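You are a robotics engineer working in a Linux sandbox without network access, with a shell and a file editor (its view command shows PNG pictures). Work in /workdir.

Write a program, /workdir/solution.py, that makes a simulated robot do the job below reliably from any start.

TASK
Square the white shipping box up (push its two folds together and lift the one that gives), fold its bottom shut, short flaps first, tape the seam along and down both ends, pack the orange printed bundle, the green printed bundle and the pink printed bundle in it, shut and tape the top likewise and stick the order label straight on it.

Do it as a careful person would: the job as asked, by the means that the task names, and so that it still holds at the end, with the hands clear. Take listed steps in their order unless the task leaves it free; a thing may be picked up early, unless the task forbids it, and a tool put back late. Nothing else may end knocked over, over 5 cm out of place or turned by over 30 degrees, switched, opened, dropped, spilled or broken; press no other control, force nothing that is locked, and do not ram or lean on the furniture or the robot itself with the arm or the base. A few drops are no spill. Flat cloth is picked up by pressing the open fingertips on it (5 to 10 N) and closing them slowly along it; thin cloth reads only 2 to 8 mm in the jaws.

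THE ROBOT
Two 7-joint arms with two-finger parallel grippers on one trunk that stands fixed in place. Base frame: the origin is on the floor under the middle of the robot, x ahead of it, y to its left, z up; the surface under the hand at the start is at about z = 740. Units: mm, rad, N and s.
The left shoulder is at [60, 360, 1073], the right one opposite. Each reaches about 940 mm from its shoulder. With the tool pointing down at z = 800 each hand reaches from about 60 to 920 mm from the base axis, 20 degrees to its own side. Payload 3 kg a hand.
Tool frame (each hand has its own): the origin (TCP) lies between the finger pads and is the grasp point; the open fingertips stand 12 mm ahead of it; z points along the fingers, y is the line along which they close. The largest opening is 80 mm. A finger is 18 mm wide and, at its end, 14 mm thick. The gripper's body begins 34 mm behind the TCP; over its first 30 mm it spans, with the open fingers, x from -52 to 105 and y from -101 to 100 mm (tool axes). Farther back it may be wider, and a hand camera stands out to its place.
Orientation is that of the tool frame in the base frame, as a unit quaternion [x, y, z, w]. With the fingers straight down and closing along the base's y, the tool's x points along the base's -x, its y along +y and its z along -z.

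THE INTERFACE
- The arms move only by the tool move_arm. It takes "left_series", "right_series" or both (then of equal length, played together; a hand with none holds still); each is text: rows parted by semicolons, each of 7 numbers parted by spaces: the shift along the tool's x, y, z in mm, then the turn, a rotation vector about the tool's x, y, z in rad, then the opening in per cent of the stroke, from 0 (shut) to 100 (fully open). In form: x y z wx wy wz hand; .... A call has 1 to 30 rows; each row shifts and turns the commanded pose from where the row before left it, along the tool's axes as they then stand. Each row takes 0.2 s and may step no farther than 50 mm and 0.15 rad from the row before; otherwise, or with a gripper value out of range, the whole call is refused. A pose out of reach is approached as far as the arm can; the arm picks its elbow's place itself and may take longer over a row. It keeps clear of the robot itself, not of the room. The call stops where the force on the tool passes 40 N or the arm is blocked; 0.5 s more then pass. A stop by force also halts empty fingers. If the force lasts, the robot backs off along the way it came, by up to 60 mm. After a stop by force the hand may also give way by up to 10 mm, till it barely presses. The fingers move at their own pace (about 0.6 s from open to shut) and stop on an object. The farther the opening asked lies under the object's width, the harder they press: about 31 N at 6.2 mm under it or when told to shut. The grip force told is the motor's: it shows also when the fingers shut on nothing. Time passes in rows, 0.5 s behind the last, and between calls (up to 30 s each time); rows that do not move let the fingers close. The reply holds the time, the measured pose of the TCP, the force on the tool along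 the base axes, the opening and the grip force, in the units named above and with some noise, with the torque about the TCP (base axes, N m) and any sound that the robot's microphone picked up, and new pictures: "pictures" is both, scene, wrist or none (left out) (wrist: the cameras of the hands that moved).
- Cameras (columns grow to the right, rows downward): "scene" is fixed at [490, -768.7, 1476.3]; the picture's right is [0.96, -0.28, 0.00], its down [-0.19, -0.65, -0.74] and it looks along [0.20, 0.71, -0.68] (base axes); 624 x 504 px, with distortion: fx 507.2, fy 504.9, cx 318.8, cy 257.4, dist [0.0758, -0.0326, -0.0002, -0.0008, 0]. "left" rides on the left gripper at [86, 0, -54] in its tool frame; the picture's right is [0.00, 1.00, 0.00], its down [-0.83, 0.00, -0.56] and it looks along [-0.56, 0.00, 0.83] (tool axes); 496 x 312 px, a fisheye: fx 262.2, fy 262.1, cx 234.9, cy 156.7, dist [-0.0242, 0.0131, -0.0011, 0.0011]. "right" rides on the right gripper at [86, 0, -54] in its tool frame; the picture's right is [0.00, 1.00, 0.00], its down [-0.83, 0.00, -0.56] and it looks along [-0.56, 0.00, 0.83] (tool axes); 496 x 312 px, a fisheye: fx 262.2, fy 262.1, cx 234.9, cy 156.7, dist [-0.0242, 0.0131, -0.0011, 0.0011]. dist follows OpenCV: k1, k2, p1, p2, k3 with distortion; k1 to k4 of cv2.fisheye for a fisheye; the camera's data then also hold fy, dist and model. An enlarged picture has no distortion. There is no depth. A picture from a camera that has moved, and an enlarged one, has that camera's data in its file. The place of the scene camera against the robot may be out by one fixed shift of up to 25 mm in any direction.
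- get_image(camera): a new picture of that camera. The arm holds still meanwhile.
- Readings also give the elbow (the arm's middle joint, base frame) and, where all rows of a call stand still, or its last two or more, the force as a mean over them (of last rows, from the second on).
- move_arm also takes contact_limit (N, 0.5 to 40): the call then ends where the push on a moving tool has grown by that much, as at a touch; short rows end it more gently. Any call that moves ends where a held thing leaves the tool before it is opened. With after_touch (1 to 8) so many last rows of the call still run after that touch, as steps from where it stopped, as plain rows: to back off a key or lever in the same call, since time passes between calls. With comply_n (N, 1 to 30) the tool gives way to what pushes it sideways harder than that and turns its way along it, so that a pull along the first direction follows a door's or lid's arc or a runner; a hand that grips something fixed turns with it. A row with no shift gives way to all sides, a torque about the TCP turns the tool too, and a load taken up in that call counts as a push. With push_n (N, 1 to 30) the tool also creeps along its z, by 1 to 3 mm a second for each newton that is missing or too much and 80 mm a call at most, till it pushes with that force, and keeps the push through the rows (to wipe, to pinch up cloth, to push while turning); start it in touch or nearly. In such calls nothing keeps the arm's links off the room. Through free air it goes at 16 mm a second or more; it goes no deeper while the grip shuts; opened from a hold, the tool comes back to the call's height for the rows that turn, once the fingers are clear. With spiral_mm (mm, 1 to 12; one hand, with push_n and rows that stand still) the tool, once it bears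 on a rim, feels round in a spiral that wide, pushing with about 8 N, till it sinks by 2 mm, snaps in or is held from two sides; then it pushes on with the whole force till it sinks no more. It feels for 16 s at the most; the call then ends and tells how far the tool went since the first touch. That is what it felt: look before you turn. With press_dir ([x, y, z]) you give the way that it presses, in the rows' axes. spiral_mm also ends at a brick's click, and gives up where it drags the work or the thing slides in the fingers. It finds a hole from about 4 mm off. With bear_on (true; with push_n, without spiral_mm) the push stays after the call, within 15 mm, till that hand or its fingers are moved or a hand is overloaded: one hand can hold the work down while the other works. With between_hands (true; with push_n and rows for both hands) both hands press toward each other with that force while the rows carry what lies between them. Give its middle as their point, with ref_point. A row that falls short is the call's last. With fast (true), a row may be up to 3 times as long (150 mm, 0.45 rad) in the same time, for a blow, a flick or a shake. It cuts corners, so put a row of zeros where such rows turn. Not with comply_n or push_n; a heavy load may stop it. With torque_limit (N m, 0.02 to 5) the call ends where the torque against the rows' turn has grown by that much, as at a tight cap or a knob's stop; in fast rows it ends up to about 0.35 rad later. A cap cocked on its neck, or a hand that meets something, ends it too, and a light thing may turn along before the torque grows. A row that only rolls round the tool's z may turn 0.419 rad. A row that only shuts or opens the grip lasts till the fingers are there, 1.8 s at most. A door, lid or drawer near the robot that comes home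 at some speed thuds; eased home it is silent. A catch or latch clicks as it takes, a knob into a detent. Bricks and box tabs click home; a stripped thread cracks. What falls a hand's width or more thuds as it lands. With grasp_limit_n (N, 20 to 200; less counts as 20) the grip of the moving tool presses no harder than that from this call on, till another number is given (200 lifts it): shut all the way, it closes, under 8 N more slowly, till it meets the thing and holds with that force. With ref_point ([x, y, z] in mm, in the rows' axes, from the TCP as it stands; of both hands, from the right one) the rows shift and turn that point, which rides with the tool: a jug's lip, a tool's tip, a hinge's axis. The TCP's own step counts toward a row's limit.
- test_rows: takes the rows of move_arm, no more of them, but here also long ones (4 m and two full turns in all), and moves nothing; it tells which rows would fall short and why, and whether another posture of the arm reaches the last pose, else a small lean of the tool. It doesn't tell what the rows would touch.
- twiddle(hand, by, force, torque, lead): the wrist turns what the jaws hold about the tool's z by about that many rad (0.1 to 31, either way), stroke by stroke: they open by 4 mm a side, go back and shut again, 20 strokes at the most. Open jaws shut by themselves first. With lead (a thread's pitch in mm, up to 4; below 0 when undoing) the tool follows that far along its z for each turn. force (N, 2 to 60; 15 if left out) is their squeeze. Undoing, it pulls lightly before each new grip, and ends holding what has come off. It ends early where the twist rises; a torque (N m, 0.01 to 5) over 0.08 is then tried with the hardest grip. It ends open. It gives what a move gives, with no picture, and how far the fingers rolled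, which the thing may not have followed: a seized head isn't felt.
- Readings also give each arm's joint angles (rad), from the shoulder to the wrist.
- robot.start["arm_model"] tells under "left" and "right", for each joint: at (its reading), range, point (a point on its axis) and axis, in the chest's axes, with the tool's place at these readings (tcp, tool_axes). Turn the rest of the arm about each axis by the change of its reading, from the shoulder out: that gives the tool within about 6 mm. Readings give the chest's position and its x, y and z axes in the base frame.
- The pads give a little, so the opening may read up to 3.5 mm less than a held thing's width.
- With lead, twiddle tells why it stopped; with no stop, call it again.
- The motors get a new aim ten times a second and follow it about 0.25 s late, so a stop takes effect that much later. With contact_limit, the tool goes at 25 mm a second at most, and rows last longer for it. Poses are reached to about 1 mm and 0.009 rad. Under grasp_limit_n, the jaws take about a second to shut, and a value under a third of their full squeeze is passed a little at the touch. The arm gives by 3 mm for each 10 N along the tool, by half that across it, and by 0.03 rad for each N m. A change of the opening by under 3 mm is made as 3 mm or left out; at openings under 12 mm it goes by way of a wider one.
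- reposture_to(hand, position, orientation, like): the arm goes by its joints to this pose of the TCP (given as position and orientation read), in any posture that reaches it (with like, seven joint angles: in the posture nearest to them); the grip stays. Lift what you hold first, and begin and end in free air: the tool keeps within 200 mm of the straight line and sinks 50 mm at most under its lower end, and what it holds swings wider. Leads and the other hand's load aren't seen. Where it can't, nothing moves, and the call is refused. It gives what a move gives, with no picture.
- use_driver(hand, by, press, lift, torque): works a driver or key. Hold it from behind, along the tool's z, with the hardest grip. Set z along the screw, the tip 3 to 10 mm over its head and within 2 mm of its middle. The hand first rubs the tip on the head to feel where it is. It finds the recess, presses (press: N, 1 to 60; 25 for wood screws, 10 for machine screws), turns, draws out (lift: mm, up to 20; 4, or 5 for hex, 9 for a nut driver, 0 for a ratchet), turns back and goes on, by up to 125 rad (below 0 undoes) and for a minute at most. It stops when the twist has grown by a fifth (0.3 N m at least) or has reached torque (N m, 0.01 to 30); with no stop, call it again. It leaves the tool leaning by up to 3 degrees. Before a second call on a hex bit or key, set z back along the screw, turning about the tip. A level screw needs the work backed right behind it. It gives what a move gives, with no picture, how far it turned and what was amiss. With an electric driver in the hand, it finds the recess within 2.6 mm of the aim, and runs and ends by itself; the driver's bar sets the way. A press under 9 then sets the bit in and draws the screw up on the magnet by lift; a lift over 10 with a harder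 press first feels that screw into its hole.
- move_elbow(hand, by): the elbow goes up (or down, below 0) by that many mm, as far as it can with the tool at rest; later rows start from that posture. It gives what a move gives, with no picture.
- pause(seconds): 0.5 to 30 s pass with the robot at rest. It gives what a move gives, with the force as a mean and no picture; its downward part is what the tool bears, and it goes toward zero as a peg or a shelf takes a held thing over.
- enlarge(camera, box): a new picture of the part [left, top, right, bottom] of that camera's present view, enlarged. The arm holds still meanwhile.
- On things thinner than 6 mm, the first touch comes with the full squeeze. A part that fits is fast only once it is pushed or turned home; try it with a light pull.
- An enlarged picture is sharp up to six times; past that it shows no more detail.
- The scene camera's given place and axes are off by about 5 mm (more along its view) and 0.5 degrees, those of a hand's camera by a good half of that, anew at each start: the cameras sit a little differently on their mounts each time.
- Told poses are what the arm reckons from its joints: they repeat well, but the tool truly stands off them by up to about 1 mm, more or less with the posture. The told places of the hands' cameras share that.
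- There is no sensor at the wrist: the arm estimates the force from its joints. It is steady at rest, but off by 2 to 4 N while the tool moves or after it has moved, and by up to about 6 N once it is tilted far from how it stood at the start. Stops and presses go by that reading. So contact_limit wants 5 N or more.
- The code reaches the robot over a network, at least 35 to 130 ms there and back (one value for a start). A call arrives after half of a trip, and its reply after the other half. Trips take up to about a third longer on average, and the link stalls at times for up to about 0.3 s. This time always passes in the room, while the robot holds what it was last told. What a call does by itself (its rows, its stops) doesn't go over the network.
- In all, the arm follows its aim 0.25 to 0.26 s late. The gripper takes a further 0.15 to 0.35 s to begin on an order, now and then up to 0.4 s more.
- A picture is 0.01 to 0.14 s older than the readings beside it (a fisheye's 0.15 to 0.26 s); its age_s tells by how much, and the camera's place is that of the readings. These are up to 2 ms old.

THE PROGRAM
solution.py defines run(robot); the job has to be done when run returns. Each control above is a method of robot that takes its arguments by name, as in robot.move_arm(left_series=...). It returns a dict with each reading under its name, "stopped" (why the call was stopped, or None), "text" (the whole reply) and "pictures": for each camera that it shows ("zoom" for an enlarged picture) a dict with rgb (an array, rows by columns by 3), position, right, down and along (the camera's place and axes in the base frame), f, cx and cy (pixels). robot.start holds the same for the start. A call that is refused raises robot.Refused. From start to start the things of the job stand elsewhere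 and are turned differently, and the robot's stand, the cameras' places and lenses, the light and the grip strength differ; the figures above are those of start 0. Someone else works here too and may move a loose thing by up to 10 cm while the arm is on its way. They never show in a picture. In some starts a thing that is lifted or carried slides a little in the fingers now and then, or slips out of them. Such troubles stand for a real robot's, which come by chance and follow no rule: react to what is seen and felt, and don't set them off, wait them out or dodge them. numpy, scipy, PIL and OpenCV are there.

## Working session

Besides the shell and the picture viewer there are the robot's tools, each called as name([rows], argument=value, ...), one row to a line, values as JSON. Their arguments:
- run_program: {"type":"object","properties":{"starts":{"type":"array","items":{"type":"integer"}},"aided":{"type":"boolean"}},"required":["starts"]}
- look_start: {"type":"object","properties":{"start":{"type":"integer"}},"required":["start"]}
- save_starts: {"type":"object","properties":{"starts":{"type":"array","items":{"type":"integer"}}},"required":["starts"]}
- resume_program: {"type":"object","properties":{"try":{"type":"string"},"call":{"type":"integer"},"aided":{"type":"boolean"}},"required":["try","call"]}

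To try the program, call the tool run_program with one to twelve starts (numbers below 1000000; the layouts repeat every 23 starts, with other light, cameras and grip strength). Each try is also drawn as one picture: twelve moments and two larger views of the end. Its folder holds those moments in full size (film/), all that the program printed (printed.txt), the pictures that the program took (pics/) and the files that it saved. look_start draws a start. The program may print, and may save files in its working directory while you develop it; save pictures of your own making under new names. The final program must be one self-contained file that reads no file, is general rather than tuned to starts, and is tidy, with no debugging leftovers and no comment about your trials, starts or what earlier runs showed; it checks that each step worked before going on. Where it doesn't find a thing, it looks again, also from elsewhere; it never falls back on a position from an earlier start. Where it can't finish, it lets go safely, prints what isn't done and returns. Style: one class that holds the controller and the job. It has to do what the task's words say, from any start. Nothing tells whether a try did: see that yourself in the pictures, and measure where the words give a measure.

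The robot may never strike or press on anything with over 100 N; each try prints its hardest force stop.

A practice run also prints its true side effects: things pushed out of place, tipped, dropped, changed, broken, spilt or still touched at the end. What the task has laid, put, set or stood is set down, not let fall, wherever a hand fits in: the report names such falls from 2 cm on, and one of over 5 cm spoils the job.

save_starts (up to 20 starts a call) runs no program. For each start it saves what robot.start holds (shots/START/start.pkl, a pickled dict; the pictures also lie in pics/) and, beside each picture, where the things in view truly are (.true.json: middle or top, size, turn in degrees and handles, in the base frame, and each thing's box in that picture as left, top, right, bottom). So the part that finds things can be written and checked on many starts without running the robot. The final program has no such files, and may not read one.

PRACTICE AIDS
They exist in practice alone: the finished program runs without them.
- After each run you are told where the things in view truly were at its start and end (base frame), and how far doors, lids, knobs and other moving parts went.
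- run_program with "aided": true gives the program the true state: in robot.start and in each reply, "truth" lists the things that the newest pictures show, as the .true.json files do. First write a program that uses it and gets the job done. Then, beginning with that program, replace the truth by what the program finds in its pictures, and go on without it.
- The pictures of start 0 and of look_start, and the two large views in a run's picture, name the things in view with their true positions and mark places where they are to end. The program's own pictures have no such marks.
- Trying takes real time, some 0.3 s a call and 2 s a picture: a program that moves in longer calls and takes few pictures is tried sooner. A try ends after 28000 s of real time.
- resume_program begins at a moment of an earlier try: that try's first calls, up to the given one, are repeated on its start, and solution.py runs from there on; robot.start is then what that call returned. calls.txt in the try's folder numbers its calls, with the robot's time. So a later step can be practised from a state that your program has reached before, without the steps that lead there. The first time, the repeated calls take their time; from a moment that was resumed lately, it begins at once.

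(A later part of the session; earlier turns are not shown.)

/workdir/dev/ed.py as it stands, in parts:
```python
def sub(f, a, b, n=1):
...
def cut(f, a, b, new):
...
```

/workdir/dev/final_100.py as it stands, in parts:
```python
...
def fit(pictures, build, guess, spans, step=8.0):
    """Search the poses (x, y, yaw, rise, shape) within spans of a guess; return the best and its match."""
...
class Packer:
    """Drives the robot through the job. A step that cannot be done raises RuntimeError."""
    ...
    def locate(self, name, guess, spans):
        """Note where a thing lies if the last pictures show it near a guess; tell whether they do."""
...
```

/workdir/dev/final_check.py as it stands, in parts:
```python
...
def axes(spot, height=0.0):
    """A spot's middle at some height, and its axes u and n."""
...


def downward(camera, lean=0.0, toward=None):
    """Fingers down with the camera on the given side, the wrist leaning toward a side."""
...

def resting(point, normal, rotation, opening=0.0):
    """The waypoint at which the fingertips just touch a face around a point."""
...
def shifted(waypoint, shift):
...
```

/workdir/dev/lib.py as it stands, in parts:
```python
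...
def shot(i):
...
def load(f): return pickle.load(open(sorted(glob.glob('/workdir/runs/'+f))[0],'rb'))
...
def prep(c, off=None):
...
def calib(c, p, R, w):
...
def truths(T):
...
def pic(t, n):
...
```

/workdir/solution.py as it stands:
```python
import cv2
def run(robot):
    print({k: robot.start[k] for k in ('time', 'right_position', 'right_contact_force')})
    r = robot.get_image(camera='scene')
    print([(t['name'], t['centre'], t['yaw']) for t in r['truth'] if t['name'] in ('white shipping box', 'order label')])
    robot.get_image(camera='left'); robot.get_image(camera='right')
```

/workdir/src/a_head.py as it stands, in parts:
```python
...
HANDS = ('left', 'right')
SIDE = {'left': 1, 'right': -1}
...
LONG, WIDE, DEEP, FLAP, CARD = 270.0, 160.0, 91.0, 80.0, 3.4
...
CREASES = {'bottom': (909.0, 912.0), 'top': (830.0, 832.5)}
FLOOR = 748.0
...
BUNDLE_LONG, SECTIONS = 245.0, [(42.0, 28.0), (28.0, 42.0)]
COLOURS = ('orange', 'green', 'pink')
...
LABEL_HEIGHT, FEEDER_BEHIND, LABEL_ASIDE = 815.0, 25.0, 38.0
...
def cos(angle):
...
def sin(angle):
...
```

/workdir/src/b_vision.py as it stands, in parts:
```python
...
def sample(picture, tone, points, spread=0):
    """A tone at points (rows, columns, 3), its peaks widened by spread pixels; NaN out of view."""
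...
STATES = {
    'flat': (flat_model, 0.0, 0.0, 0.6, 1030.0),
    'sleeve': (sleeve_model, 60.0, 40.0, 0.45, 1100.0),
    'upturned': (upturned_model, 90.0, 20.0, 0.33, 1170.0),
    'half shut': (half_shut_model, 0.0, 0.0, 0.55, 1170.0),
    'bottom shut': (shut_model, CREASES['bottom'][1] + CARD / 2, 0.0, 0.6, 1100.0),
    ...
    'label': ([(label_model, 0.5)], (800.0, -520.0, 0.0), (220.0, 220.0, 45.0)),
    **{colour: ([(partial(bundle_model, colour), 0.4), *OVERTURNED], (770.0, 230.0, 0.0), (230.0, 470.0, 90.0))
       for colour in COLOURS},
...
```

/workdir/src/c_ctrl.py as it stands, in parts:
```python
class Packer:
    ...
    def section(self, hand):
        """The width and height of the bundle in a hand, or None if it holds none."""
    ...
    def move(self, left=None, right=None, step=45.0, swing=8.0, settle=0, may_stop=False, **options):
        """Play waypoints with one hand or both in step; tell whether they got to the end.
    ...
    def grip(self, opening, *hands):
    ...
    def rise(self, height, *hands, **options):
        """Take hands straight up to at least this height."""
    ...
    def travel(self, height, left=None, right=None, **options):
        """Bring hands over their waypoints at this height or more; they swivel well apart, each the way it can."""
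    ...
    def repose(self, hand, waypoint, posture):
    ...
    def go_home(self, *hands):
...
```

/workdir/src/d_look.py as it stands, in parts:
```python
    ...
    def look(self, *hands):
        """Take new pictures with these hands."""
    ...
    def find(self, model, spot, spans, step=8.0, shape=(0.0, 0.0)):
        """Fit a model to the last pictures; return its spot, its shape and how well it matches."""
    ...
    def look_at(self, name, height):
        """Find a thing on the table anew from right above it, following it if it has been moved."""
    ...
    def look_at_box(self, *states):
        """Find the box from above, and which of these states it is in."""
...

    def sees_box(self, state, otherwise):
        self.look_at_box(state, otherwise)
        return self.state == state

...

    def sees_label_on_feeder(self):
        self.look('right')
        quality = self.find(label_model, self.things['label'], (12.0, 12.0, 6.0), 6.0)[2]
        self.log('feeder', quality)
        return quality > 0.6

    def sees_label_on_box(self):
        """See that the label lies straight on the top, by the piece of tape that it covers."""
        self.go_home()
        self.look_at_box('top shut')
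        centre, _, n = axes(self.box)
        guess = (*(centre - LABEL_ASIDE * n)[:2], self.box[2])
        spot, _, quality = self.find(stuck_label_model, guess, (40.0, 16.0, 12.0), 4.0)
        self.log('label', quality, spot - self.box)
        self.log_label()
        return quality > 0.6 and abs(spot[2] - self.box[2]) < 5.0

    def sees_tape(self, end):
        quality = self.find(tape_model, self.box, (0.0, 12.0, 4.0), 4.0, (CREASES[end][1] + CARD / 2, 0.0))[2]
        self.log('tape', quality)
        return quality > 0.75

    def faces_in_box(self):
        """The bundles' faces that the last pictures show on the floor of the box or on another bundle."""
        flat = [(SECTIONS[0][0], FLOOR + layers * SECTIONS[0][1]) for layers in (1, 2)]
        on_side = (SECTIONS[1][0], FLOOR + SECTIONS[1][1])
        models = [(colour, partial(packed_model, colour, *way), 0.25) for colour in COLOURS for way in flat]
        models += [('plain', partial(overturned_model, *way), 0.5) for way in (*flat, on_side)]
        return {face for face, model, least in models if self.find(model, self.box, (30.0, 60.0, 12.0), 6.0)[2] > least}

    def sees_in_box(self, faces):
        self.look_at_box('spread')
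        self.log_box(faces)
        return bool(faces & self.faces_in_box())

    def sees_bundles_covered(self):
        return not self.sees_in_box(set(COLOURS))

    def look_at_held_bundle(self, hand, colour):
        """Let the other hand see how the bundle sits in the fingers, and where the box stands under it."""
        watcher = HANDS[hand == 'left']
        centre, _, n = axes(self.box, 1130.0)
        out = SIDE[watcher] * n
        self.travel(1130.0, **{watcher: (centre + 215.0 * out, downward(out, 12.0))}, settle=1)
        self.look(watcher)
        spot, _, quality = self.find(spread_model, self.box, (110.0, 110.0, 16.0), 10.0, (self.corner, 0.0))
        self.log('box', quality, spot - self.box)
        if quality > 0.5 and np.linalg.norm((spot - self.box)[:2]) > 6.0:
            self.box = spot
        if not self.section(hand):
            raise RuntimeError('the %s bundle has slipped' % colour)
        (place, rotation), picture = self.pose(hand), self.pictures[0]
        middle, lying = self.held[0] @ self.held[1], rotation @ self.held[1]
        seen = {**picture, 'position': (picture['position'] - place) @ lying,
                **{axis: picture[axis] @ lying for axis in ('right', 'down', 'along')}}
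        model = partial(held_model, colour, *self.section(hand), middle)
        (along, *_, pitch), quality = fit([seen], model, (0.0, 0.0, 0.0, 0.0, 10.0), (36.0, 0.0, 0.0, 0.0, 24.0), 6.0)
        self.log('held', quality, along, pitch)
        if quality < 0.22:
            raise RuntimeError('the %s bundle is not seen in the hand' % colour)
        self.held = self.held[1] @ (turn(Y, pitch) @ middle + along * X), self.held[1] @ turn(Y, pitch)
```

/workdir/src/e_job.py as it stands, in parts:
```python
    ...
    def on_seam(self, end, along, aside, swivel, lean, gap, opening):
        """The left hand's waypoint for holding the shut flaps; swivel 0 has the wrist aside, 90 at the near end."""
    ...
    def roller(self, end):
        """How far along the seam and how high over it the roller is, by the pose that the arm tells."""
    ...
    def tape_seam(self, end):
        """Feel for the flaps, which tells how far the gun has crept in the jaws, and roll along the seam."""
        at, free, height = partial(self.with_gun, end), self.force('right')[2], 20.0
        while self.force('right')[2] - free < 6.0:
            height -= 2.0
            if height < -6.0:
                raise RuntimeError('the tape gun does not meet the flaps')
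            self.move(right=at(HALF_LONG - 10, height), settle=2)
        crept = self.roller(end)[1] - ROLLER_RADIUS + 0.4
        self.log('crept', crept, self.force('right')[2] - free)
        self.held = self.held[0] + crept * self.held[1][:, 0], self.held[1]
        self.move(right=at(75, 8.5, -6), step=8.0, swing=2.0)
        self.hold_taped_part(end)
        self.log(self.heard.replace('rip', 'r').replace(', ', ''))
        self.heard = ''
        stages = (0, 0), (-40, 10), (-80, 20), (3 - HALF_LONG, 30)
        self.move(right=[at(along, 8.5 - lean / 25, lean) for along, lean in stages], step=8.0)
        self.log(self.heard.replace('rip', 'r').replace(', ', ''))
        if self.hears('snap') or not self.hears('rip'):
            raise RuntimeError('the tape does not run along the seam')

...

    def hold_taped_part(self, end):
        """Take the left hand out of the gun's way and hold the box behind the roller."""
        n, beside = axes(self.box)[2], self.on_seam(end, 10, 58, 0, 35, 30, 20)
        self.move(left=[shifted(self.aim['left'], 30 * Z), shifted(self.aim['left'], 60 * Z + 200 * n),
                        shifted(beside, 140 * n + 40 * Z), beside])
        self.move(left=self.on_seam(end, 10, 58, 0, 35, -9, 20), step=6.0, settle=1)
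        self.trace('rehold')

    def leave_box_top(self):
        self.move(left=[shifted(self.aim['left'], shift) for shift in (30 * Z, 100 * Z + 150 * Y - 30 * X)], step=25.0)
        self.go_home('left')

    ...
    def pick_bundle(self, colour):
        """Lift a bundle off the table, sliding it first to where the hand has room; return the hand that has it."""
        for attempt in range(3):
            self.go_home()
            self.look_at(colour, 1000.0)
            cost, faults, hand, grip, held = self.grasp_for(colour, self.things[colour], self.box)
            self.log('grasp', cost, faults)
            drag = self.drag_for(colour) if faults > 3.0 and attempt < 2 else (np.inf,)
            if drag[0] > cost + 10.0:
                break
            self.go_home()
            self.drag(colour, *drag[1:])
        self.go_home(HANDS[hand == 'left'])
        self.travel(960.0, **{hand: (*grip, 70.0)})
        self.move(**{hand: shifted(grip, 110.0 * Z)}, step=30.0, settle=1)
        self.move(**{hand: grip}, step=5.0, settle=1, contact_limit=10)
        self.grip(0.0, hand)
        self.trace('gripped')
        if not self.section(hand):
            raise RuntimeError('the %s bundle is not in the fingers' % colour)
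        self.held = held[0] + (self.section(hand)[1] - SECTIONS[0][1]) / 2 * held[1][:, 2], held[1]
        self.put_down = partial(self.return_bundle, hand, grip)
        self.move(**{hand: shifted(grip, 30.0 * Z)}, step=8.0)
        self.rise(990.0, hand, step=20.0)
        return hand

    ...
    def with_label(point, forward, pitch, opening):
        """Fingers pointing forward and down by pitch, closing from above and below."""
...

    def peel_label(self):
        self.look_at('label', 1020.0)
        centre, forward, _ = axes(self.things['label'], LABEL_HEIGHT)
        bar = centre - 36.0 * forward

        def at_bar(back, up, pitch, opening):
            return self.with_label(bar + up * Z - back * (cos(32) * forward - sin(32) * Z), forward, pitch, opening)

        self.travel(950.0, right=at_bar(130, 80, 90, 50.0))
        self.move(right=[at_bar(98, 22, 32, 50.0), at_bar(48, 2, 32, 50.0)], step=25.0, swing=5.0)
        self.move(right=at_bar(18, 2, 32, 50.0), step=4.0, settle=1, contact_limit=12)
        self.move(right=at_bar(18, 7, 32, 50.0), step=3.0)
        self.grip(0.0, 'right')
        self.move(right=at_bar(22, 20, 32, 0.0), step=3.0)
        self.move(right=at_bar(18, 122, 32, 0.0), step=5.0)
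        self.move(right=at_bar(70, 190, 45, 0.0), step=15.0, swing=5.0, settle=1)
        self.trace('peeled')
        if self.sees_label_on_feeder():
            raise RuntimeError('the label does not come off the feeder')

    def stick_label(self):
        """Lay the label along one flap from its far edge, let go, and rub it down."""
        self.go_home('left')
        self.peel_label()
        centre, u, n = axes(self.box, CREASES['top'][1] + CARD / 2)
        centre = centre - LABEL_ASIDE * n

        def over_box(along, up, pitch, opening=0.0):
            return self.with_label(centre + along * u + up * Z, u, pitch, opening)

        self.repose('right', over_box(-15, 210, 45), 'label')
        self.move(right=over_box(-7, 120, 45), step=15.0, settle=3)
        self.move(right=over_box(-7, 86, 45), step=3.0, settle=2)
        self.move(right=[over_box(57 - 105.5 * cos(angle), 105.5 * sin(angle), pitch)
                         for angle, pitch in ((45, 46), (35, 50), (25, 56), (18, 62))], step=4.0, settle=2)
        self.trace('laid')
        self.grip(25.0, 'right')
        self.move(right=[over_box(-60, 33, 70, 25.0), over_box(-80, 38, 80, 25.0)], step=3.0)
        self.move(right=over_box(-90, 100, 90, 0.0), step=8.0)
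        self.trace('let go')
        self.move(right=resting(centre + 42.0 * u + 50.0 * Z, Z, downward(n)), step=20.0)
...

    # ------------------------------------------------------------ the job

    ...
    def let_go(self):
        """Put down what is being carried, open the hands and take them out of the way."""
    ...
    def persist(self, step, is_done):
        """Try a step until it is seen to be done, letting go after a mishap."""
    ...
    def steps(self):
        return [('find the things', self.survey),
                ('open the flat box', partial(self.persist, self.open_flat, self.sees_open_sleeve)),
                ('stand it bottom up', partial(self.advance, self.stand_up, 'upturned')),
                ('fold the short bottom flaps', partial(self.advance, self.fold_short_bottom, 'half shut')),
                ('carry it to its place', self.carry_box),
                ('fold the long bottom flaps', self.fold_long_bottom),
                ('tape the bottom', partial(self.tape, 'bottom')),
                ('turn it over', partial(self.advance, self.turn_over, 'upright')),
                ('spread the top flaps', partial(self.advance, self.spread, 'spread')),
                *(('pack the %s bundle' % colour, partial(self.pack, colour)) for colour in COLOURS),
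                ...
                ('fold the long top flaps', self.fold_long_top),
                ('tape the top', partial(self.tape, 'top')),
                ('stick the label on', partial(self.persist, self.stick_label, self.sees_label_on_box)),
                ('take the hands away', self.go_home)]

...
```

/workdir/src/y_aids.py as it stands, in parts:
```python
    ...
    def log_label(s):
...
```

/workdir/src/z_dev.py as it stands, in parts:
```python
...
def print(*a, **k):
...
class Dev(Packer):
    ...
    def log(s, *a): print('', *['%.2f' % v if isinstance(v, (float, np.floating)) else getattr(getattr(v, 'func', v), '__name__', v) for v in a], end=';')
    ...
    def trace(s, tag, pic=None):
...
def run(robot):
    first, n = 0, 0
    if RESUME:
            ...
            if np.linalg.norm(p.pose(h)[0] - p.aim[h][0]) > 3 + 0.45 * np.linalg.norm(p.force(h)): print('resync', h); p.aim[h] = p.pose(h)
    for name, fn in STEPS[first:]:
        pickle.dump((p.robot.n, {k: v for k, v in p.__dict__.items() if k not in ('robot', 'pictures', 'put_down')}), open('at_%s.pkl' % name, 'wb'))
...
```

resume_program(try="100_start20", call=349, aided=true)

```text
start 20: the program ran to its end; ended at 977 s after 3 calls; force stops 0; side effects: order label is still touched; picture: runs/102_start20/film.png
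truly, at the start (base frame, mm): white shipping box middle [650.0, 159.0, 742.0], turned -66.0 degrees; orange printed bundle middle [795.0, 350.0, 754.0], turned -2.0 degrees; white shipping box inside top [614.0, 143.0, 823.0], turned -66.0 degrees; green printed bundle middle [734.0, 437.0, 754.0], turned 10.0 degrees; pink printed bundle middle [742.0, 565.0, 754.0], turned 14.0 degrees; order label middle [896.0, -387.0, 815.0], turned -117.0 degrees; white shipping box back bottom flap middle [638.0, -22.0, 751.0], turned to 0.0 degrees (shut 90.0, open 0.0); white shipping box back wall middle [716.0, 14.0, 751.0], turned to 178.0 degrees (shut 90.0, open 0.0); red tape gun middle [733.0, -215.0, 769.0], turned -3.0 degrees; white shipping box front bottom flap middle [572.0, 123.0, 742.0], turned to 0.0 degrees (shut 90.0, open 0.0); white shipping box left wall middle [627.0, 209.0, 748.0], turned to 2.0 degrees (shut 90.0, open 0.0); white shipping box left top flap middle [702.0, 243.0, 748.0], turned to 0.0 degrees (shut 90.0, open 0.0); white shipping box left bottom flap middle [552.0, 175.0, 748.0], turned to 0.0 degrees (shut 90.0, open 0.0); white shipping box back top flap middle [795.0, 49.0, 751.0], turned to 0.0 degrees (shut 90.0, open 0.0); white shipping box front top flap middle [729.0, 195.0, 742.0], turned to 0.0 degrees (shut 90.0, open 0.0)
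truly, at the end (base frame, mm): white shipping box middle [641.0, -50.0, 787.0], turned 171.0 degrees; order label middle [652.0, -5.0, 850.0], turned -98.0 degrees; white shipping box front top flap middle [647.0, -10.0, 833.0], turned to 90.2 degrees (shut 90.0, open 0.0); white shipping box right top flap middle [557.0, 47.0, 829.0], turned to 89.9 degrees (shut 90.0, open 0.0); white shipping box back top flap middle [656.0, 72.0, 833.0], turned to 90.2 degrees (shut 90.0, open 0.0); white shipping box right wall middle [517.0, 52.0, 787.0], turned to 88.6 degrees (shut 90.0, open 0.0); white shipping box back wall middle [663.0, 112.0, 787.0], turned to 91.4 degrees (shut 90.0, open 0.0); white shipping box left wall middle [787.0, 10.0, 787.0], turned to 88.6 degrees (shut 90.0, open 0.0); red tape gun middle [729.0, -213.0, 769.0], turned -2.0 degrees; box leaflet middle [1038.0, 76.0, 873.0], turned -91.0 degrees
truly, parts that move: white shipping box back bottom flap turns from 90 (shut) to 0 (open) degrees: 0 at the start, 0 to 0 on the way, 0 at the end; white shipping box back wall turns from 90 (shut) to 0 (open) degrees: 178 at the start, 91.4 to 178 on the way, 91.4 at the end; white shipping box front bottom flap turns from 90 (shut) to 0 (open) degrees: 0 at the start, 0 to 0 on the way, 0 at the end; white shipping box left wall turns from 90 (shut) to 0 (open) degrees: 2 at the start, 2 to 88.6 on the way, 88.6 at the end; white shipping box left top flap turns from 90 (shut) to 0 (open) degrees: 0 at the start, 0 to 90 on the way, 89.9 at the end; white shipping box left bottom flap turns from 90 (shut) to 0 (open) degrees: 0 at the start, 0 to 0 on the way, 0 at the end; white shipping box back top flap turns from 90 (shut) to 0 (open) degrees: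 0 at the start, 0 to 90.3 on the way, 90.2 at the end; white shipping box front top flap turns from 90 (shut) to 0 (open) degrees: 0 at the start, 0 to 90.2 on the way, 90.2 at the end
{'time': 976.6, 'right_position': [607.0, -0.5, 866.9], 'right_contact_force': [0.5, -0.7, -1.7]}
[('white shipping box', [641.0, -50.0, 787.0], 171.0), ('order label', [652.0, -5.0, 850.0], -98.0)]
```

```bash
cd /workdir/dev && ls ../runs/101_start20/pics ../runs/102_start20/pics | grep png | tr '\n' ' '; python3 - <<'E'
import cv2,glob,numpy as np
rows=[]
for t in '101','102':
    fs=[sorted(glob.glob('/workdir/runs/%s_start20/pics/*%s.png'%(t,c)))[-1] for c in ('scene','left','right')]
    a=cv2.imread(fs[0])[130:330,200:500]; a=cv2.resize(a,(468,312),interpolation=cv2.INTER_CUBIC)
    rows.append(np.hstack([a]+[cv2.imread(f) for f in fs[1:]]))
cv2.imwrite('/workdir/pics/m.png',np.vstack(rows))
E
```

```text
392_scene.png 393_left.png 394_right.png 396_scene.png 397_left.png 398_right.png 
```

View /workdir/pics/m.png

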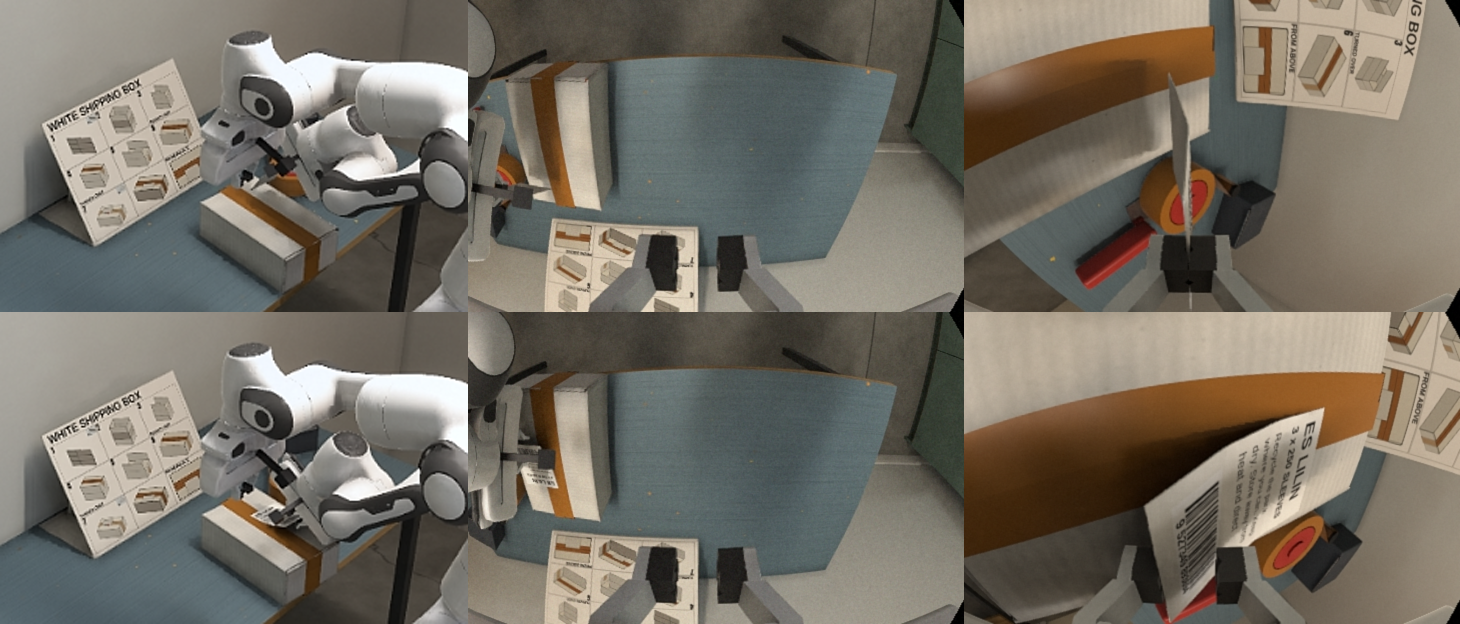

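```bash
cd /workdir/dev && cat > tmp_e.py <<'E'
from ed import *
sub('b', "(partial(bundle_model, colour), 0.4)", "(partial(bundle_model, colour), 0.38)")
cut('d', "    def faces_in_box(self):", "    def sees_in_box(self, faces):", '''    def faces_in_box(self):
        """The colours of the end caps that the last pictures show in the box, and 'plain' for an overturned bundle."""
        centre, u, n = axes(self.box, FLOOR + 35.0)
        along, aside = np.r_[-132:-98, 98:132], np.r_[-84:84]
        points = centre + along[:, None, None] * u + aside[:, None] * n
        faces = {colour for colour, picture in product(COLOURS, self.pictures)
                 if np.sum(sample(picture, colour, points) > 0.6) > 250}
        for (width, height), layers in (SECTIONS[0], 1), (SECTIONS[0], 2), (SECTIONS[1], 1):
            model = partial(overturned_model, width, FLOOR + layers * height)
            if self.find(model, self.box, (30.0, 60.0, 12.0), 6.0)[2] > 0.5:
                faces.add('plain')
        return faces

''')
cut('d', "    def look_at_held_bundle(self, hand, colour):", "        if not self.section(hand):\n            raise RuntimeError('the %s bundle has slipped'", '''    def look_at_held_bundle(self, hand, colour):
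        """Let the other hand see how the bundle sits in the fingers, and where the box stands under it."""
        self.watch_box(HANDS[hand == 'left'])
''')
sub('d', "    def sees_box(self, state, otherwise):", '''    def watch_box(self, hand):
        """Look at the box from the side with a free hand, and follow it if it has been moved."""
        centre, _, n = axes(self.box, 1130.0)
        self.travel(1130.0, **{hand: (centre + 215.0 * SIDE[hand] * n, downward(SIDE[hand] * n, 12.0))}, settle=1)
        self.look(hand)
        spot, _, quality = self.find(STATES[self.state][0], self.box, (110.0, 110.0, 16.0), 10.0, (self.corner, 0.0))
        self.log('box', quality, spot - self.box)
        if quality > 0.5 and np.linalg.norm((spot - self.box)[:2]) > 6.0:
            self.box = spot

    def sees_box(self, state, otherwise):''')
cut('d', "    def sees_label_on_feeder(self):", "    def sees_tape(self, end):", '''    def sees_label_on_feeder(self):
        self.look('right')
        quality = self.find(label_model, self.things['label'], (12.0, 12.0, 6.0), 6.0)[2]
        self.log('feeder', quality)
        return quality > 0.6

    def label_on_box(self):
        """How well the last pictures show the label over the tape, and how far it is turned against the box."""
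        centre, _, n = axes(self.box)
        guess = (*(centre - LABEL_ASIDE * n)[:2], self.box[2])
        spot, _, quality = self.find(stuck_label_model, guess, (40.0, 16.0, 12.0), 4.0)
        self.log('label', quality, spot - self.box)
        self.log_label()
        return quality, abs(spot[2] - self.box[2])

    def sees_label_straight(self):
        self.go_home()
        self.look_at_box('top shut')
        quality, askew = self.label_on_box()
        return quality > 0.6 and askew < 5.0

''')
cut('e', "    def peel_label(self):", "    # ------------------------------------------------------------ the job", '''    def peel_label(self):
        """Pinch the label's free end and lift it off the feeder."""
        self.look_at('label', 1020.0)
        centre, forward, _ = axes(self.things['label'], LABEL_HEIGHT)
        bar = centre - 36.0 * forward

        def at_bar(back, up, pitch, opening):
            return self.with_label(bar + up * Z - back * (cos(32) * forward - sin(32) * Z), forward, pitch, opening)

        self.travel(950.0, right=at_bar(130, 80, 90, 50.0))
        self.move(right=[at_bar(98, 22, 32, 50.0), at_bar(48, 2, 32, 50.0)], step=25.0, swing=5.0)
        self.move(right=at_bar(18, 2, 32, 50.0), step=4.0, settle=1, contact_limit=12)
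        self.move(right=at_bar(18, 7, 32, 50.0), step=3.0)
        self.grip(0.0, 'right')
        self.move(right=at_bar(22, 20, 32, 0.0), step=3.0)
        self.move(right=at_bar(18, 122, 32, 0.0), step=5.0)
        self.move(right=at_bar(70, 190, 45, 0.0), step=15.0, swing=5.0, settle=1)
        self.trace('peeled')

    def fetch_label(self):
        for _ in range(3):
            with suppress(RuntimeError):
                self.peel_label()
                if not self.sees_label_on_feeder():
                    return
            self.let_go()
        raise RuntimeError('the label does not come off the feeder')

    def lay_label(self):
        """Lay the label along one flap from its far edge, and pull the fingers off it while the left hand holds the box."""
        self.watch_box('left')
        centre, u, n = axes(self.box, CREASES['top'][1] + CARD / 2)

        def over_box(along, up, pitch, opening=0.0):
            return self.with_label(centre + along * u - LABEL_ASIDE * n + up * Z, u, pitch, opening)

        self.repose('right', over_box(-15, 210, 45), 'label')
        self.move(right=over_box(-7, 120, 45), step=15.0, settle=3)
        self.move(right=over_box(-7, 86, 45), step=3.0, settle=2)
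        self.move(right=[over_box(57 - 105.5 * cos(angle), 105.5 * sin(angle), pitch)
                         for angle, pitch in ((45, 46), (35, 50), (25, 56), (18, 62))], step=4.0, settle=2)
        self.trace('laid')
        self.hold_box_top('top', 75.0)
        self.grip(25.0, 'right')
        self.move(right=[over_box(-60, 33, 70, 25.0), over_box(-80, 38, 80, 25.0)], step=3.0)
        self.move(right=over_box(-90, 100, 90, 25.0), step=8.0, settle=1)
        self.trace('let go')
        self.leave_box_top()
        self.look('right')

    def rub_label(self):
        centre, u, n = axes(self.box, CREASES['top'][1] + CARD / 2)
        spots = [resting(centre + along * u - LABEL_ASIDE * n, Z, downward(n)) for along in range(42, -43, -28)]
        self.rise(920.0, 'right')
        self.travel(920.0, right=spots[0])
        for spot in spots:
            self.move(right=shifted(spot, 6.0 * Z), step=10.0, settle=1)
            self.move(right=shifted(spot, -3.0 * Z), step=1.5, settle=2, may_stop=True)
            self.move(right=shifted(spot, 10.0 * Z), step=5.0)
        self.trace('rubbed')

    def stick_label(self):
        """Bring the label onto the box, anew if it stays on a finger, and rub it down."""
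        self.go_home('left')
        self.fetch_label()
        for _ in range(3):
            self.lay_label()
            self.grip(0.0, 'right')
            if self.label_on_box()[0] > 0.4:
                return self.persist(self.rub_label, self.sees_label_straight)
            self.rise(1040.0, 'right', step=15.0)
        raise RuntimeError('the label does not stay on the box')

''')
sub('e', "('stick the label on', partial(self.persist, self.stick_label, self.sees_label_on_box)),", "('stick the label on', self.stick_label),")
cut('e', "    def hold_taped_part(self, end):", "    def leave_box_top(self):", '''    def hold_box_top(self, end, along):
        """Come from the side and press on the left flap with the left hand."""
        beside = self.on_seam(end, along, 58, 0, 35, 30, 20)
        self.move(left=[shifted(beside, 140 * axes(self.box)[2] + 40 * Z), beside])
        self.move(left=self.on_seam(end, along, 58, 0, 35, -9, 20), step=6.0, settle=1)
        self.trace('rehold')

''')
sub('e', "        self.hold_taped_part(end)\n", """        self.move(left=[shifted(self.aim['left'], shift) for shift in (30 * Z, 60 * Z + 200 * axes(self.box)[2])])
        self.hold_box_top(end, 10.0)
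""")
sub('e', '"""Feel for the flaps, which tells how far the gun has crept in the jaws, and roll along the seam."""',
 '''"""Roll along the seam, with the left hand going round behind the roller.

        The height at which the roller meets the flaps tells how far the gun has crept in the jaws.
        """''')
E
python3 tmp_e.py && cd .. && python3 dev/mk.py resume=098_start30:label trace=1 quiet=0
```

```text
resume 098_start30 call 336
```

resume_program(try="098_start30", call=336, aided=true)

```text
start 30: the program ran to its end; ended at 1050 s after 53 calls; force stops 0; side effects: none; picture: runs/103_start30/film.png
truly, at the start (base frame, mm): white shipping box middle [666.0, 113.0, 742.0], turned -86.0 degrees; orange printed bundle middle [733.0, 300.0, 754.0], turned -4.0 degrees; white shipping box inside top [627.0, 111.0, 823.0], turned -86.0 degrees; green printed bundle middle [843.0, 400.0, 754.0], turned 2.0 degrees; pink printed bundle middle [779.0, 493.0, 754.0], turned -15.0 degrees; order label middle [897.0, -426.0, 815.0], turned -92.0 degrees; white shipping box back bottom flap middle [590.0, -52.0, 751.0], turned to 0.0 degrees (shut 90.0, open 0.0); white shipping box back wall middle [676.0, -47.0, 751.0], turned to 178.0 degrees (shut 90.0, open 0.0); white shipping box front bottom flap middle [580.0, 108.0, 742.0], turned to 0.0 degrees (shut 90.0, open 0.0); white shipping box left bottom flap middle [581.0, 163.0, 748.0], turned to 0.0 degrees (shut 90.0, open 0.0); white shipping box back top flap middle [762.0, -41.0, 751.0], turned to 0.0 degrees (shut 90.0, open 0.0); white shipping box left wall middle [663.0, 168.0, 748.0], turned to 2.0 degrees (shut 90.0, open 0.0); white shipping box front top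 flap middle [752.0, 118.0, 742.0], turned to 0.0 degrees (shut 90.0, open 0.0); white shipping box left top flap middle [745.0, 173.0, 748.0], turned to 0.0 degrees (shut 90.0, open 0.0)
truly, at the end (base frame, mm): white shipping box middle [667.0, -84.0, 787.0], turned 165.0 degrees; order label middle [677.0, -42.0, 835.0], turned -105.0 degrees; white shipping box right top flap middle [597.0, 20.0, 829.0], turned to 89.9 degrees (shut 90.0, open 0.0); white shipping box front top flap middle [678.0, -45.0, 833.0], turned to 90.2 degrees (shut 90.0, open 0.0); white shipping box right wall middle [558.0, 31.0, 787.0], turned to 90.2 degrees (shut 90.0, open 0.0); white shipping box back top flap middle [701.0, 34.0, 833.0], turned to 90.2 degrees (shut 90.0, open 0.0)
truly, parts that move: white shipping box back bottom flap turns from 90 (shut) to 0 (open) degrees: 0 at the start, 0 to 0 on the way, 0 at the end; white shipping box back wall turns from 90 (shut) to 0 (open) degrees: 178 at the start, 89.8 to 178 on the way, 89.8 at the end; white shipping box front bottom flap turns from 90 (shut) to 0 (open) degrees: 0 at the start, 0 to 90 on the way, 90 at the end; white shipping box left bottom flap turns from 90 (shut) to 0 (open) degrees: 0 at the start, 0 to 0 on the way, 0 at the end; white shipping box back top flap turns from 90 (shut) to 0 (open) degrees: 0 at the start, 0 to 90.3 on the way, 90.2 at the end; white shipping box left wall turns from 90 (shut) to 0 (open) degrees: 2 at the start, 2 to 90.2 on the way, 90.2 at the end; white shipping box front top flap turns from 90 (shut) to 0 (open) degrees: 0 at the start, 0 to 90.2 on the way, 90.2 at the end; white shipping box left top flap turns from 90 (shut) to 0 (open) degrees: 0 at the start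, 0 to 90 on the way, 89.9 at the end
== label 336
   label v32 1.00 e[0 1 0] 
peeled #348 t=961 L[ 520 300 1130] f[-0.9 -2.5 -2.6] w16 j0.0,1.2,0.1 R[ 803 -422 1041] f[-3. -1.9 -1.1] w0 j1.2,0.3,0.6 
 feeder 0.36; box 0.99 [0. 2. 0.];laid #355 t=979 L[ 749 202 1130] f[-0.7 -0.8 -1.6] w16 j0.1,1.4,-1.6 R[643 -31 866] f[-2.2 -2.1 -1.5] w0 j1.0,0.5,1.9 
rehold #357 t=984 L[783 39 850] f[-9.1 1.2 18. ] w16 j0.3,1.1,-1.7 R[643 -30 867] f[-0.9 -0.6 -1. ] w0 j1.0,0.5,1.9 
let go #360 t=992 L[784 39 850] f[-7.9 1.5 17.8] w16 j0.3,1.1,-1.7 R[598 -19 933] f[-1.2 -1.6 0.1] w20 j0.9,1.1,1.9 
 label 0.88 [-16.8 -34.4   0.2];   label at -7 -40 835.0 -0.10332236148873619 0
rubbed #380 t=1033 L[ 520 300 1130] f[-1.9 0.6 -1.3] w16 j0.0,1.2,0.1 R[645 -31 856] f[-2.3 -2.7 -1.3] w0 j1.0,1.1,1.8 
   top shut v36 0.97 [688.6  -3.2 -15.1] d[-6  2  0] c834  
 label 0.83 [-11.6 -35.9   0. ];   label at -1 -40 835.0 0.12250080097763494 0
== home 386
== end 389 {'left': (0.8, 'j4', 388), 'right': (0.81, 'j4', 389)}
```

```bash
cd /workdir/dev && cat > mkstate.py <<'E'
from lib import *
def mkstate(t, step, call, **state):
    mounts={}
    for h,n in ('left',1),('right',2):
        c=pic(t,n); R=np.array([c['right'],c['down'],c['along']]).T@np.array([[0,1,0],[-.826,0,-.5636],[-.5636,0,.826]])
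        mounts[h]=calib(c,c['position']-R@[86,0,-54],R,79.9)[0]
    print(mounts)
    pickle.dump((call,dict(mounts=mounts,**state)),open('/workdir/runs/%s/at_%s.pkl'%(t,step),'wb'))
E
cat > tmp_a.py <<'E'
from mkstate import *
mkstate('100_start20','label',331,things={'label':np.array([896.,-387,-27]),'gun':np.array([640.,-220,-2])},box=np.array([657.5,32.,-9]),state='top shut',corner=834.2,table_edge=528.,opening={'left':20.,'right':70.})
E
python3 tmp_a.py; sed -n '329,335p' ../runs/100_start20/calls.txt | tr '\n' ';'; cd ..; python3 dev/mk.py resume=100_start20:label trace=1 quiet=0
```

```text
{'left': array([ 2.41, -2.04,  2.11]), 'right': array([ 3.75, -1.27,  4.27])}
329 929.6 s move_arm;330 929.7 s get_image;331 929.8 s get_image;332 930.9 s move_arm;333 933.6 s reposture_to;334 937.1 s move_arm;335 937.2 s get_image;resume 100_start20 call 331
```

resume_program(try="100_start20", call=331, aided=true)

```text
start 20: the program ran to its end; ended at 1049 s after 53 calls; force stops 0; side effects: none; picture: runs/104_start20/film.png
truly, at the start (base frame, mm): white shipping box middle [650.0, 159.0, 742.0], turned -66.0 degrees; orange printed bundle middle [795.0, 350.0, 754.0], turned -2.0 degrees; white shipping box inside top [614.0, 143.0, 823.0], turned -66.0 degrees; green printed bundle middle [734.0, 437.0, 754.0], turned 10.0 degrees; pink printed bundle middle [742.0, 565.0, 754.0], turned 14.0 degrees; order label middle [896.0, -387.0, 815.0], turned -117.0 degrees; white shipping box back bottom flap middle [638.0, -22.0, 751.0], turned to 0.0 degrees (shut 90.0, open 0.0); white shipping box back wall middle [716.0, 14.0, 751.0], turned to 178.0 degrees (shut 90.0, open 0.0); red tape gun middle [733.0, -215.0, 769.0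], turned -3.0 degrees; white shipping box front bottom flap middle [572.0, 123.0, 742.0], turned to 0.0 degrees (shut 90.0, open 0.0); white shipping box left wall middle [627.0, 209.0, 748.0], turned to 2.0 degrees (shut 90.0, open 0.0); white shipping box left top flap middle [702.0, 243.0, 748.0], turned to 0.0 degrees (shut 90.0, open 0.0); white shipping box left bottom flap middle [552.0, 175.0, 748.0], turned to 0.0 degrees (shut 90.0, open 0.0); white shipping box back top flap middle [795.0, 49.0, 751.0], turned to 0.0 degrees (shut 90.0, open 0.0); white shipping box front top flap middle [729.0, 195.0, 742.0], turned to 0.0 degrees (shut 90.0, open 0.0)
truly, at the end (base frame, mm): white shipping box middle [638.0, -48.0, 787.0], turned 171.0 degrees; order label middle [647.0, -6.0, 835.0], turned -99.0 degrees; white shipping box right top flap middle [554.0, 49.0, 829.0], turned to 89.9 degrees (shut 90.0, open 0.0); white shipping box back top flap middle [654.0, 74.0, 833.0], turned to 90.2 degrees (shut 90.0, open 0.0); white shipping box back wall middle [660.0, 114.0, 787.0], turned to 91.4 degrees (shut 90.0, open 0.0); white shipping box right wall middle [514.0, 55.0, 787.0], turned to 88.6 degrees (shut 90.0, open 0.0); white shipping box front top flap middle [644.0, -8.0, 833.0], turned to 90.2 degrees (shut 90.0, open 0.0); red tape gun middle [729.0, -213.0, 769.0], turned -2.0 degrees
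truly, parts that move: white shipping box back bottom flap turns from 90 (shut) to 0 (open) degrees: 0 at the start, -0.5 to 90.5 on the way, 90 at the end; white shipping box back wall turns from 90 (shut) to 0 (open) degrees: 178 at the start, 45 to 178 on the way, 91.4 at the end; white shipping box front bottom flap turns from 90 (shut) to 0 (open) degrees: 0 at the start, 0 to 90.4 on the way, 90 at the end; white shipping box left wall turns from 90 (shut) to 0 (open) degrees: 2 at the start, 2 to 135 on the way, 88.6 at the end; white shipping box left top flap turns from 90 (shut) to 0 (open) degrees: 0 at the start, 0 to 126.4 on the way, 89.9 at the end; white shipping box left bottom flap turns from 90 (shut) to 0 (open) degrees: 0 at the start, 0 to 151.7 on the way, 89.7 at the end; white shipping box back top flap turns from 90 (shut) to 0 (open) degrees: 0 at the start, -147.3 to 90.3 on the way, 90.2 at the end; white shipping box front top flap turns from 90 (shut) to 0 (open) degrees: 0 at the start, -149.4 to 90.3 on the way, 90.2 at the end
== label 331
   label v1 1.00 e[-1  0  0] 
peeled #343 t=961 L[ 520 300 1130] f[ 0.1 -0.3 -0.1] w16 j0.0,1.2,0.1 R[ 810 -343 1041] f[ 1.3 0. -1.8] w0 j0.9,0.3,1.7 
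 feeder 0.17; box 0.99 [-1.2 -4.5  0.9];laid #350 t=978 L[ 691 244 1129] f[ 0.6 -0.5 0.4] w16 j0.2,1.3,-1.6 R[610 1 868] f[ 2.1 -1.3 2.9] w0 j1.0,0.5,1.8 
rehold #352 t=983 L[741 85 850] f[-8.2 1.2 20.4] w16 j0.6,0.9,-1.9 R[610 1 869] f[ 4.1 -1.2 2.4] w0 j1.0,0.5,1.8 
let go #355 t=991 L[741 85 850] f[-7. 0.5 20.2] w16 j0.6,0.9,-1.9 R[562 8 934] f[ 0. 0.2 -0.7] w20 j0.8,1.1,1.9 
 label 0.91 [ -9.9 -36.5  -0.2];   label at -4 -39 835.0 0.0 0
rubbed #375 t=1032 L[ 520 300 1130] f[-0.4 -1.2 -0.4] w16 j0.0,1.2,0.1 R[610 0 856] f[-0.6 -0.5 -1.5] w0 j0.9,1.0,1.8 
   top shut v5 0.98 [650.   31.2  -8.4] d[-8 -1  1] c834  
 label 0.84 [ -1.9 -38.3  -0.8];   label at 2 -37 835.0 -0.5645579061659287 0
== home 381 r(0.0, 'j7', 337)
== end 384 {'left': (0.81, 'j4', 384), 'right': (0.81, 'j4', 384)}
```

```bash
cd /workdir && for d in runs/098_* runs/094_*; do grep -h "top shut" $d/detail.txt | tail -1 | grep -o "d\[.*\] c" | tr '\n' ' '; done; echo; python3 dev/lg.py 104_start20 336 343 rj; grep -n "??" runs/104_start20/detail.txt; grep -h "label at" runs/098_*/detail.txt | grep -o "label at.*" | cut -c1-24 | tr '\n' ';'
```

```text
d[-2  0 -1] c d[-1  0  0] c d[-6  2  0] c d[-6  2  0] c d[-6  0 -1] c d[-7  0 -1] c d[-1  0  0] c d[-7  2 -1] c d[-6  2 -1] c d[-1  1 -1] c d[-2  0  0] c d[-9  7 -3] c 
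336 travel [765 -320 964] f[-0.7 0.7 -2. ] w40 j[0.3 0.6 -0.2 1.5 0.2 1.1 2. ]  
337 peel_labe [826 -351 842] f[0.9 -1.6 -2.1] w40 j[0.8 1.2 -0.8 1.7 0.6 -0.2 2.1]  
338 peel_labe [849 -363 826] f[0.6 -1.8 -2.9] w40 j[0.7 1.3 -0.8 1.5 0.8 -0.2 1.9]  
339 peel_labe [850 -363 831] f[1.5 -1. -2.6] w40 j[0.7 1.3 -0.8 1.5 1. -0.2 1.7]  
340 grip [850 -362 835] f[1.3 -1.5 2.9] w0 j[0.7 1.3 -0.8 1.5 1. -0.2 1.7]  
341 peel_labe [847 -361 846] f[1.3 -1.5 -2.4] w0 j[0.7 1.3 -0.8 1.5 1. -0.2 1.7]  
342 peel_labe [849 -364 946] f[0.8 -2.5 -3.1] w0 j[0.8 1.1 -0.9 1.6 1. -0. 1.6]  
343 peel_labe [810 -343 1041] f[1.3 0. -1.8] w0 j[1.1 0.9 -1.2 1.8 0.9 0.3 1.7]  
label at -6 -39 835.0 0.;label at -5 -37 835.0 -0;label at 0 -38 835.0 -0.;label at 4 -39 835.0 0.3;label at -3 -38 835.0 0.;label at -1 -38 835.0 0.;label at -8 -36 835.0 0.;label at 5 -38 835.0 1.6;
```

```bash
cd /workdir/dev && cat > tmp_a.py <<'E'
from mkstate import *
import final_100 as A
class R: start={'left_position':[0,0,0],'left_orientation':[0,1,0,0],'right_position':[0,0,0],'right_orientation':[0,1,0,0]}
out=[]
for f in sorted(glob.glob('/workdir/runs/0[89]*/v*_watch_box.pkl')+glob.glob('/workdir/runs/0[89]*/v*_held_bundle.pkl')):
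    d=pickle.load(open(f,'rb'))
    if 'orange' not in d['things'] or d['held'] is None: continue
    w=list(d['pictures'])[0]; hand=HANDS[w=='left']; r=d['reading']
    if abs(r[hand+'_width']-42)>4.5: continue
    place=np.array(r[hand+'_position']); rot=Rotation.from_quat(r[hand+'_orientation']).as_matrix(); held=d['held']; o=[]
    for tn in A.tones,tones:
        p=prep(d['pictures'][w]); p['tones']=tn(p['rgb']); middle,lying=held[0]@held[1],rot@held[1]
        seen={**p,'position':(p['position']-place)@lying,**{a:p[a]@lying for a in ('right','down','along')}}
        pose,q=fit([seen],partial(held_model,'orange',42.,28.,middle),(0,0,0,0,10.),(36.,0,0,0,24.),6.); o+=[q,pose[0],pose[4]]
    out.append(o)
out=np.array(out); print(len(out),np.sort(out[:,0])[:6],np.sort(out[:,3])[:6],np.abs(out[:,1:3]-out[:,4:]).max(0))
p=Packer(R); p.box=np.array([690,-67,-16.]); p.pictures=[pic('100_start106',328),pic('100_start106',329)]; print(p.faces_in_box())
p.box=np.array([659,-37,-13.]); p.pictures=[pic('100_start22',224),pic('100_start22',225)]; print(p.faces_in_box())
for n in 231,235,239:
    p.pictures=[pic('100_start22',n)]; print(p.locate('orange',(723,264,-8),(136,136,90)),p.things)
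mkstate('100_start22','orange',192,things={'label':np.array([820.,-483,-23]),'gun':np.array([625.,-344,10]),'orange':np.array([723.,264,-8]),'green':np.array([734.,340,-1]),'pink':np.array([716.,411,4])},box=np.array([659,-37.,-13]),state='spread',corner=78.,table_edge=528.,opening={'left':70.,'right':70.})
print(truths(shot(0)[1])['gun'], shot(0)[1]['red tape gun']['centre'])
E
python3 tmp_a.py; cd ..; python3 dev/mk.py resume=100_start22:orange stop=top trace=0 quiet=0; sed -i 's/^    for name, fn in STEPS\[first:\]:/    if RESUME and not p.pictures: p.look()\n&/' solution.py
```

```text
31 [0.33 0.36 0.43 0.44 0.45 0.47] [0.26 0.34 0.34 0.39 0.39 0.4 ] [1.8  0.75]
{'pink', 'orange', 'green'}
set()
True {'orange': array([715.4 , 212.6 ,   9.87])}
True {'orange': array([715.6 , 212.4 ,   9.98])}
True {'orange': array([715.  , 215.  ,   7.09])}
{'left': array([ 0.1 , -3.65, -0.24]), 'right': array([ 1.35, -0.18,  4.53])}
[ 649. -347.    2.] [742.0, -326.0, 769.0]
resume 100_start22 call 192
```

resume_program(try="100_start22", call=192, aided=true)

```text
start 22: the program ran to its end; ended at 761 s after 93 calls; force stops 0; side effects: none; picture: runs/105_start22/film.png
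truly, at the start (base frame, mm): white shipping box middle [753.0, 74.0, 742.0], turned -91.0 degrees; orange printed bundle middle [723.0, 264.0, 754.0], turned -8.0 degrees; white shipping box inside top [714.0, 75.0, 823.0], turned -91.0 degrees; green printed bundle middle [734.0, 340.0, 754.0], turned -1.0 degrees; pink printed bundle middle [716.0, 411.0, 754.0], turned 4.0 degrees; order label middle [820.0, -483.0, 815.0], turned -113.0 degrees; white shipping box back bottom flap middle [663.0, -83.0, 751.0], turned to 0.0 degrees (shut 90.0, open 0.0); white shipping box left bottom flap middle [672.0, 131.0, 748.0], turned to 0.0 degrees (shut 90.0, open 0.0); red tape gun middle [712.0, -311.0, 769.0], turned 9.0 degrees; white shipping box back wall middle [750.0, -86.0, 751.0], turned to 178.0 degrees (shut 90.0, open 0.0); white shipping box front bottom flap middle [667.0, 76.0, 742.0], turned to 0.0 degrees (shut 90.0, open 0.0); white shipping box left wall middle [755.0, 129.0, 748.0], turned to 2.0 degrees (shut 90.0, open 0.0); white shipping box back top flap middle [836.0, -88.0, 751.0], turned to 0.0 degrees (shut 90.0, open 0.0)
truly, at the end (base frame, mm): white shipping box middle [636.0, -117.0, 787.0], turned 166.0 degrees; orange printed bundle middle [663.0, 6.0, 768.0], turned 167.0 degrees; white shipping box inside top [656.0, -38.0, 748.0], turned 166.0 degrees; green printed bundle middle [652.0, -28.0, 761.0], turned -14.0 degrees; pink printed bundle middle [641.0, -74.0, 761.0], turned -14.0 degrees; order label middle [820.0, -483.0, 815.0], turned -113.0 degrees; white shipping box back top flap middle [682.0, 81.0, 842.0], turned to -76.8 degrees (shut 90.0, open 0.0); white shipping box front top flap middle [627.0,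 -156.0, 841.0], turned to -78.6 degrees (shut 90.0, open 0.0); white shipping box right top flap middle [559.0, -13.0, 842.0], turned to 71.2 degrees (shut 90.0, open 0.0); white shipping box left top flap middle [750.0, -61.0, 842.0], turned to 71.2 degrees (shut 90.0, open 0.0); white shipping box back wall middle [673.0, 43.0, 787.0], turned to 91.2 degrees (shut 90.0, open 0.0); white shipping box right wall middle [522.0, -4.0, 787.0], turned to 88.8 degrees (shut 90.0, open 0.0); white shipping box left wall middle [787.0, -70.0, 787.0], turned to 88.8 degrees (shut 90.0, open 0.0); white shipping box front bottom flap middle [646.0, -78.0, 742.0], turned to 90.1 degrees (shut 90.0, open 0.0); red tape gun middle [715.0, -312.0, 769.0], turned 10.0 degrees; box leaflet middle [1035.0, 40.0, 873.0], turned -92.0 degrees
truly, parts that move: white shipping box back bottom flap turns from 90 (shut) to 0 (open) degrees: 0 at the start, -0.2 to 90.5 on the way, 90.1 at the end; white shipping box left bottom flap turns from 90 (shut) to 0 (open) degrees: 0 at the start, 0 to 154.1 on the way, 89.8 at the end; white shipping box back wall turns from 90 (shut) to 0 (open) degrees: 178 at the start, 45 to 178 on the way, 91.2 at the end; white shipping box front bottom flap turns from 90 (shut) to 0 (open) degrees: 0 at the start, 0 to 90.5 on the way, 90.1 at the end; white shipping box left wall turns from 90 (shut) to 0 (open) degrees: 2 at the start, 2 to 135 on the way, 88.8 at the end; white shipping box back top flap turns from 90 (shut) to 0 (open) degrees: 0 at the start, -144.9 to 1.2 on the way, -76.8 at the end; white shipping box left top flap turns from 90 (shut) to 0 (open) degrees: 0 at the start, 0 to 118.3 on the way, 71.2 at the end; white shipping box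 front top flap turns from 90 (shut) to 0 (open) degrees: 0 at the start, -147.9 to 2.1 on the way, -78.6 at the end
== orange 194
    faces set() 0.12 0.12 0.12
   orange v3 0.26 0.27 0.72 e[-1 -1  0] MOVED [-11.6 -50.8  17.9]
 grasp 32.53 0.00; box 0.94 [-1.2 -5.5  1. ]; held 0.29 3.45 2.73; true slip [ 1.3  0.1 -0.9] 98
   spread v5 0.96 [656.  -35.  -14.3] d[-3  2 -1] c77  
     [('o', -1, 40, 768.0, 182, 90)]
    faces {'orange', 'plain'} 0.38 0.13 0.68
== green 223
    faces {'orange', 'plain'} 0.38 0.13 0.68
   green v6 0.98 e[ 0 -1  0] 
 grasp 31.00 0.00; box 0.75 [ 1.2 -0.5  0.2]; held 0.59 0.75 0.40; true slip [0.4 0.1 0.9] 9
   spread v8 0.96 [656.5 -34.5 -14.3] d[0 0 0] c77  
     [('o', -1, 44, 768.0, 180, 90), ('g', -5, 8, 761.0, 0, 0)]
    faces {'green', 'plain'} 0.31 0.11 0.66
== pink 248
    faces {'green', 'plain'} 0.31 0.11 0.66
   pink v9 1.00 e[-1 -1 -1] 
 grasp 30.82 0.00; box 0.68 [ 1.2 -1.8 -0.2]; held 0.50 5.25 1.90; true slip [ 2.3 -0.3 -1.7] 12
   spread v11 0.97 [654.8 -37.8 -13.4] d[-2 -3  1] c77  
     [('o', -1, 45, 768.0, 180, 90), ('g', -4, 9, 761.0, -1, 0), ('p', -4, -38, 761.0, -1, 0)]
    faces {'pink', 'green', 'plain'} 0.39 0.14 0.68
== shorts 272
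   spread v12 0.91 [654.  -37.2 -13.6] d[-1  0  0] c77  
     [('o', -1, 44, 768.0, 181, 90), ('g', -4, 9, 761.0, 0, 0), ('p', -4, -39, 761.0, 0, 0)]
    faces set() 0.19 0.16 0.22
== top 285
```

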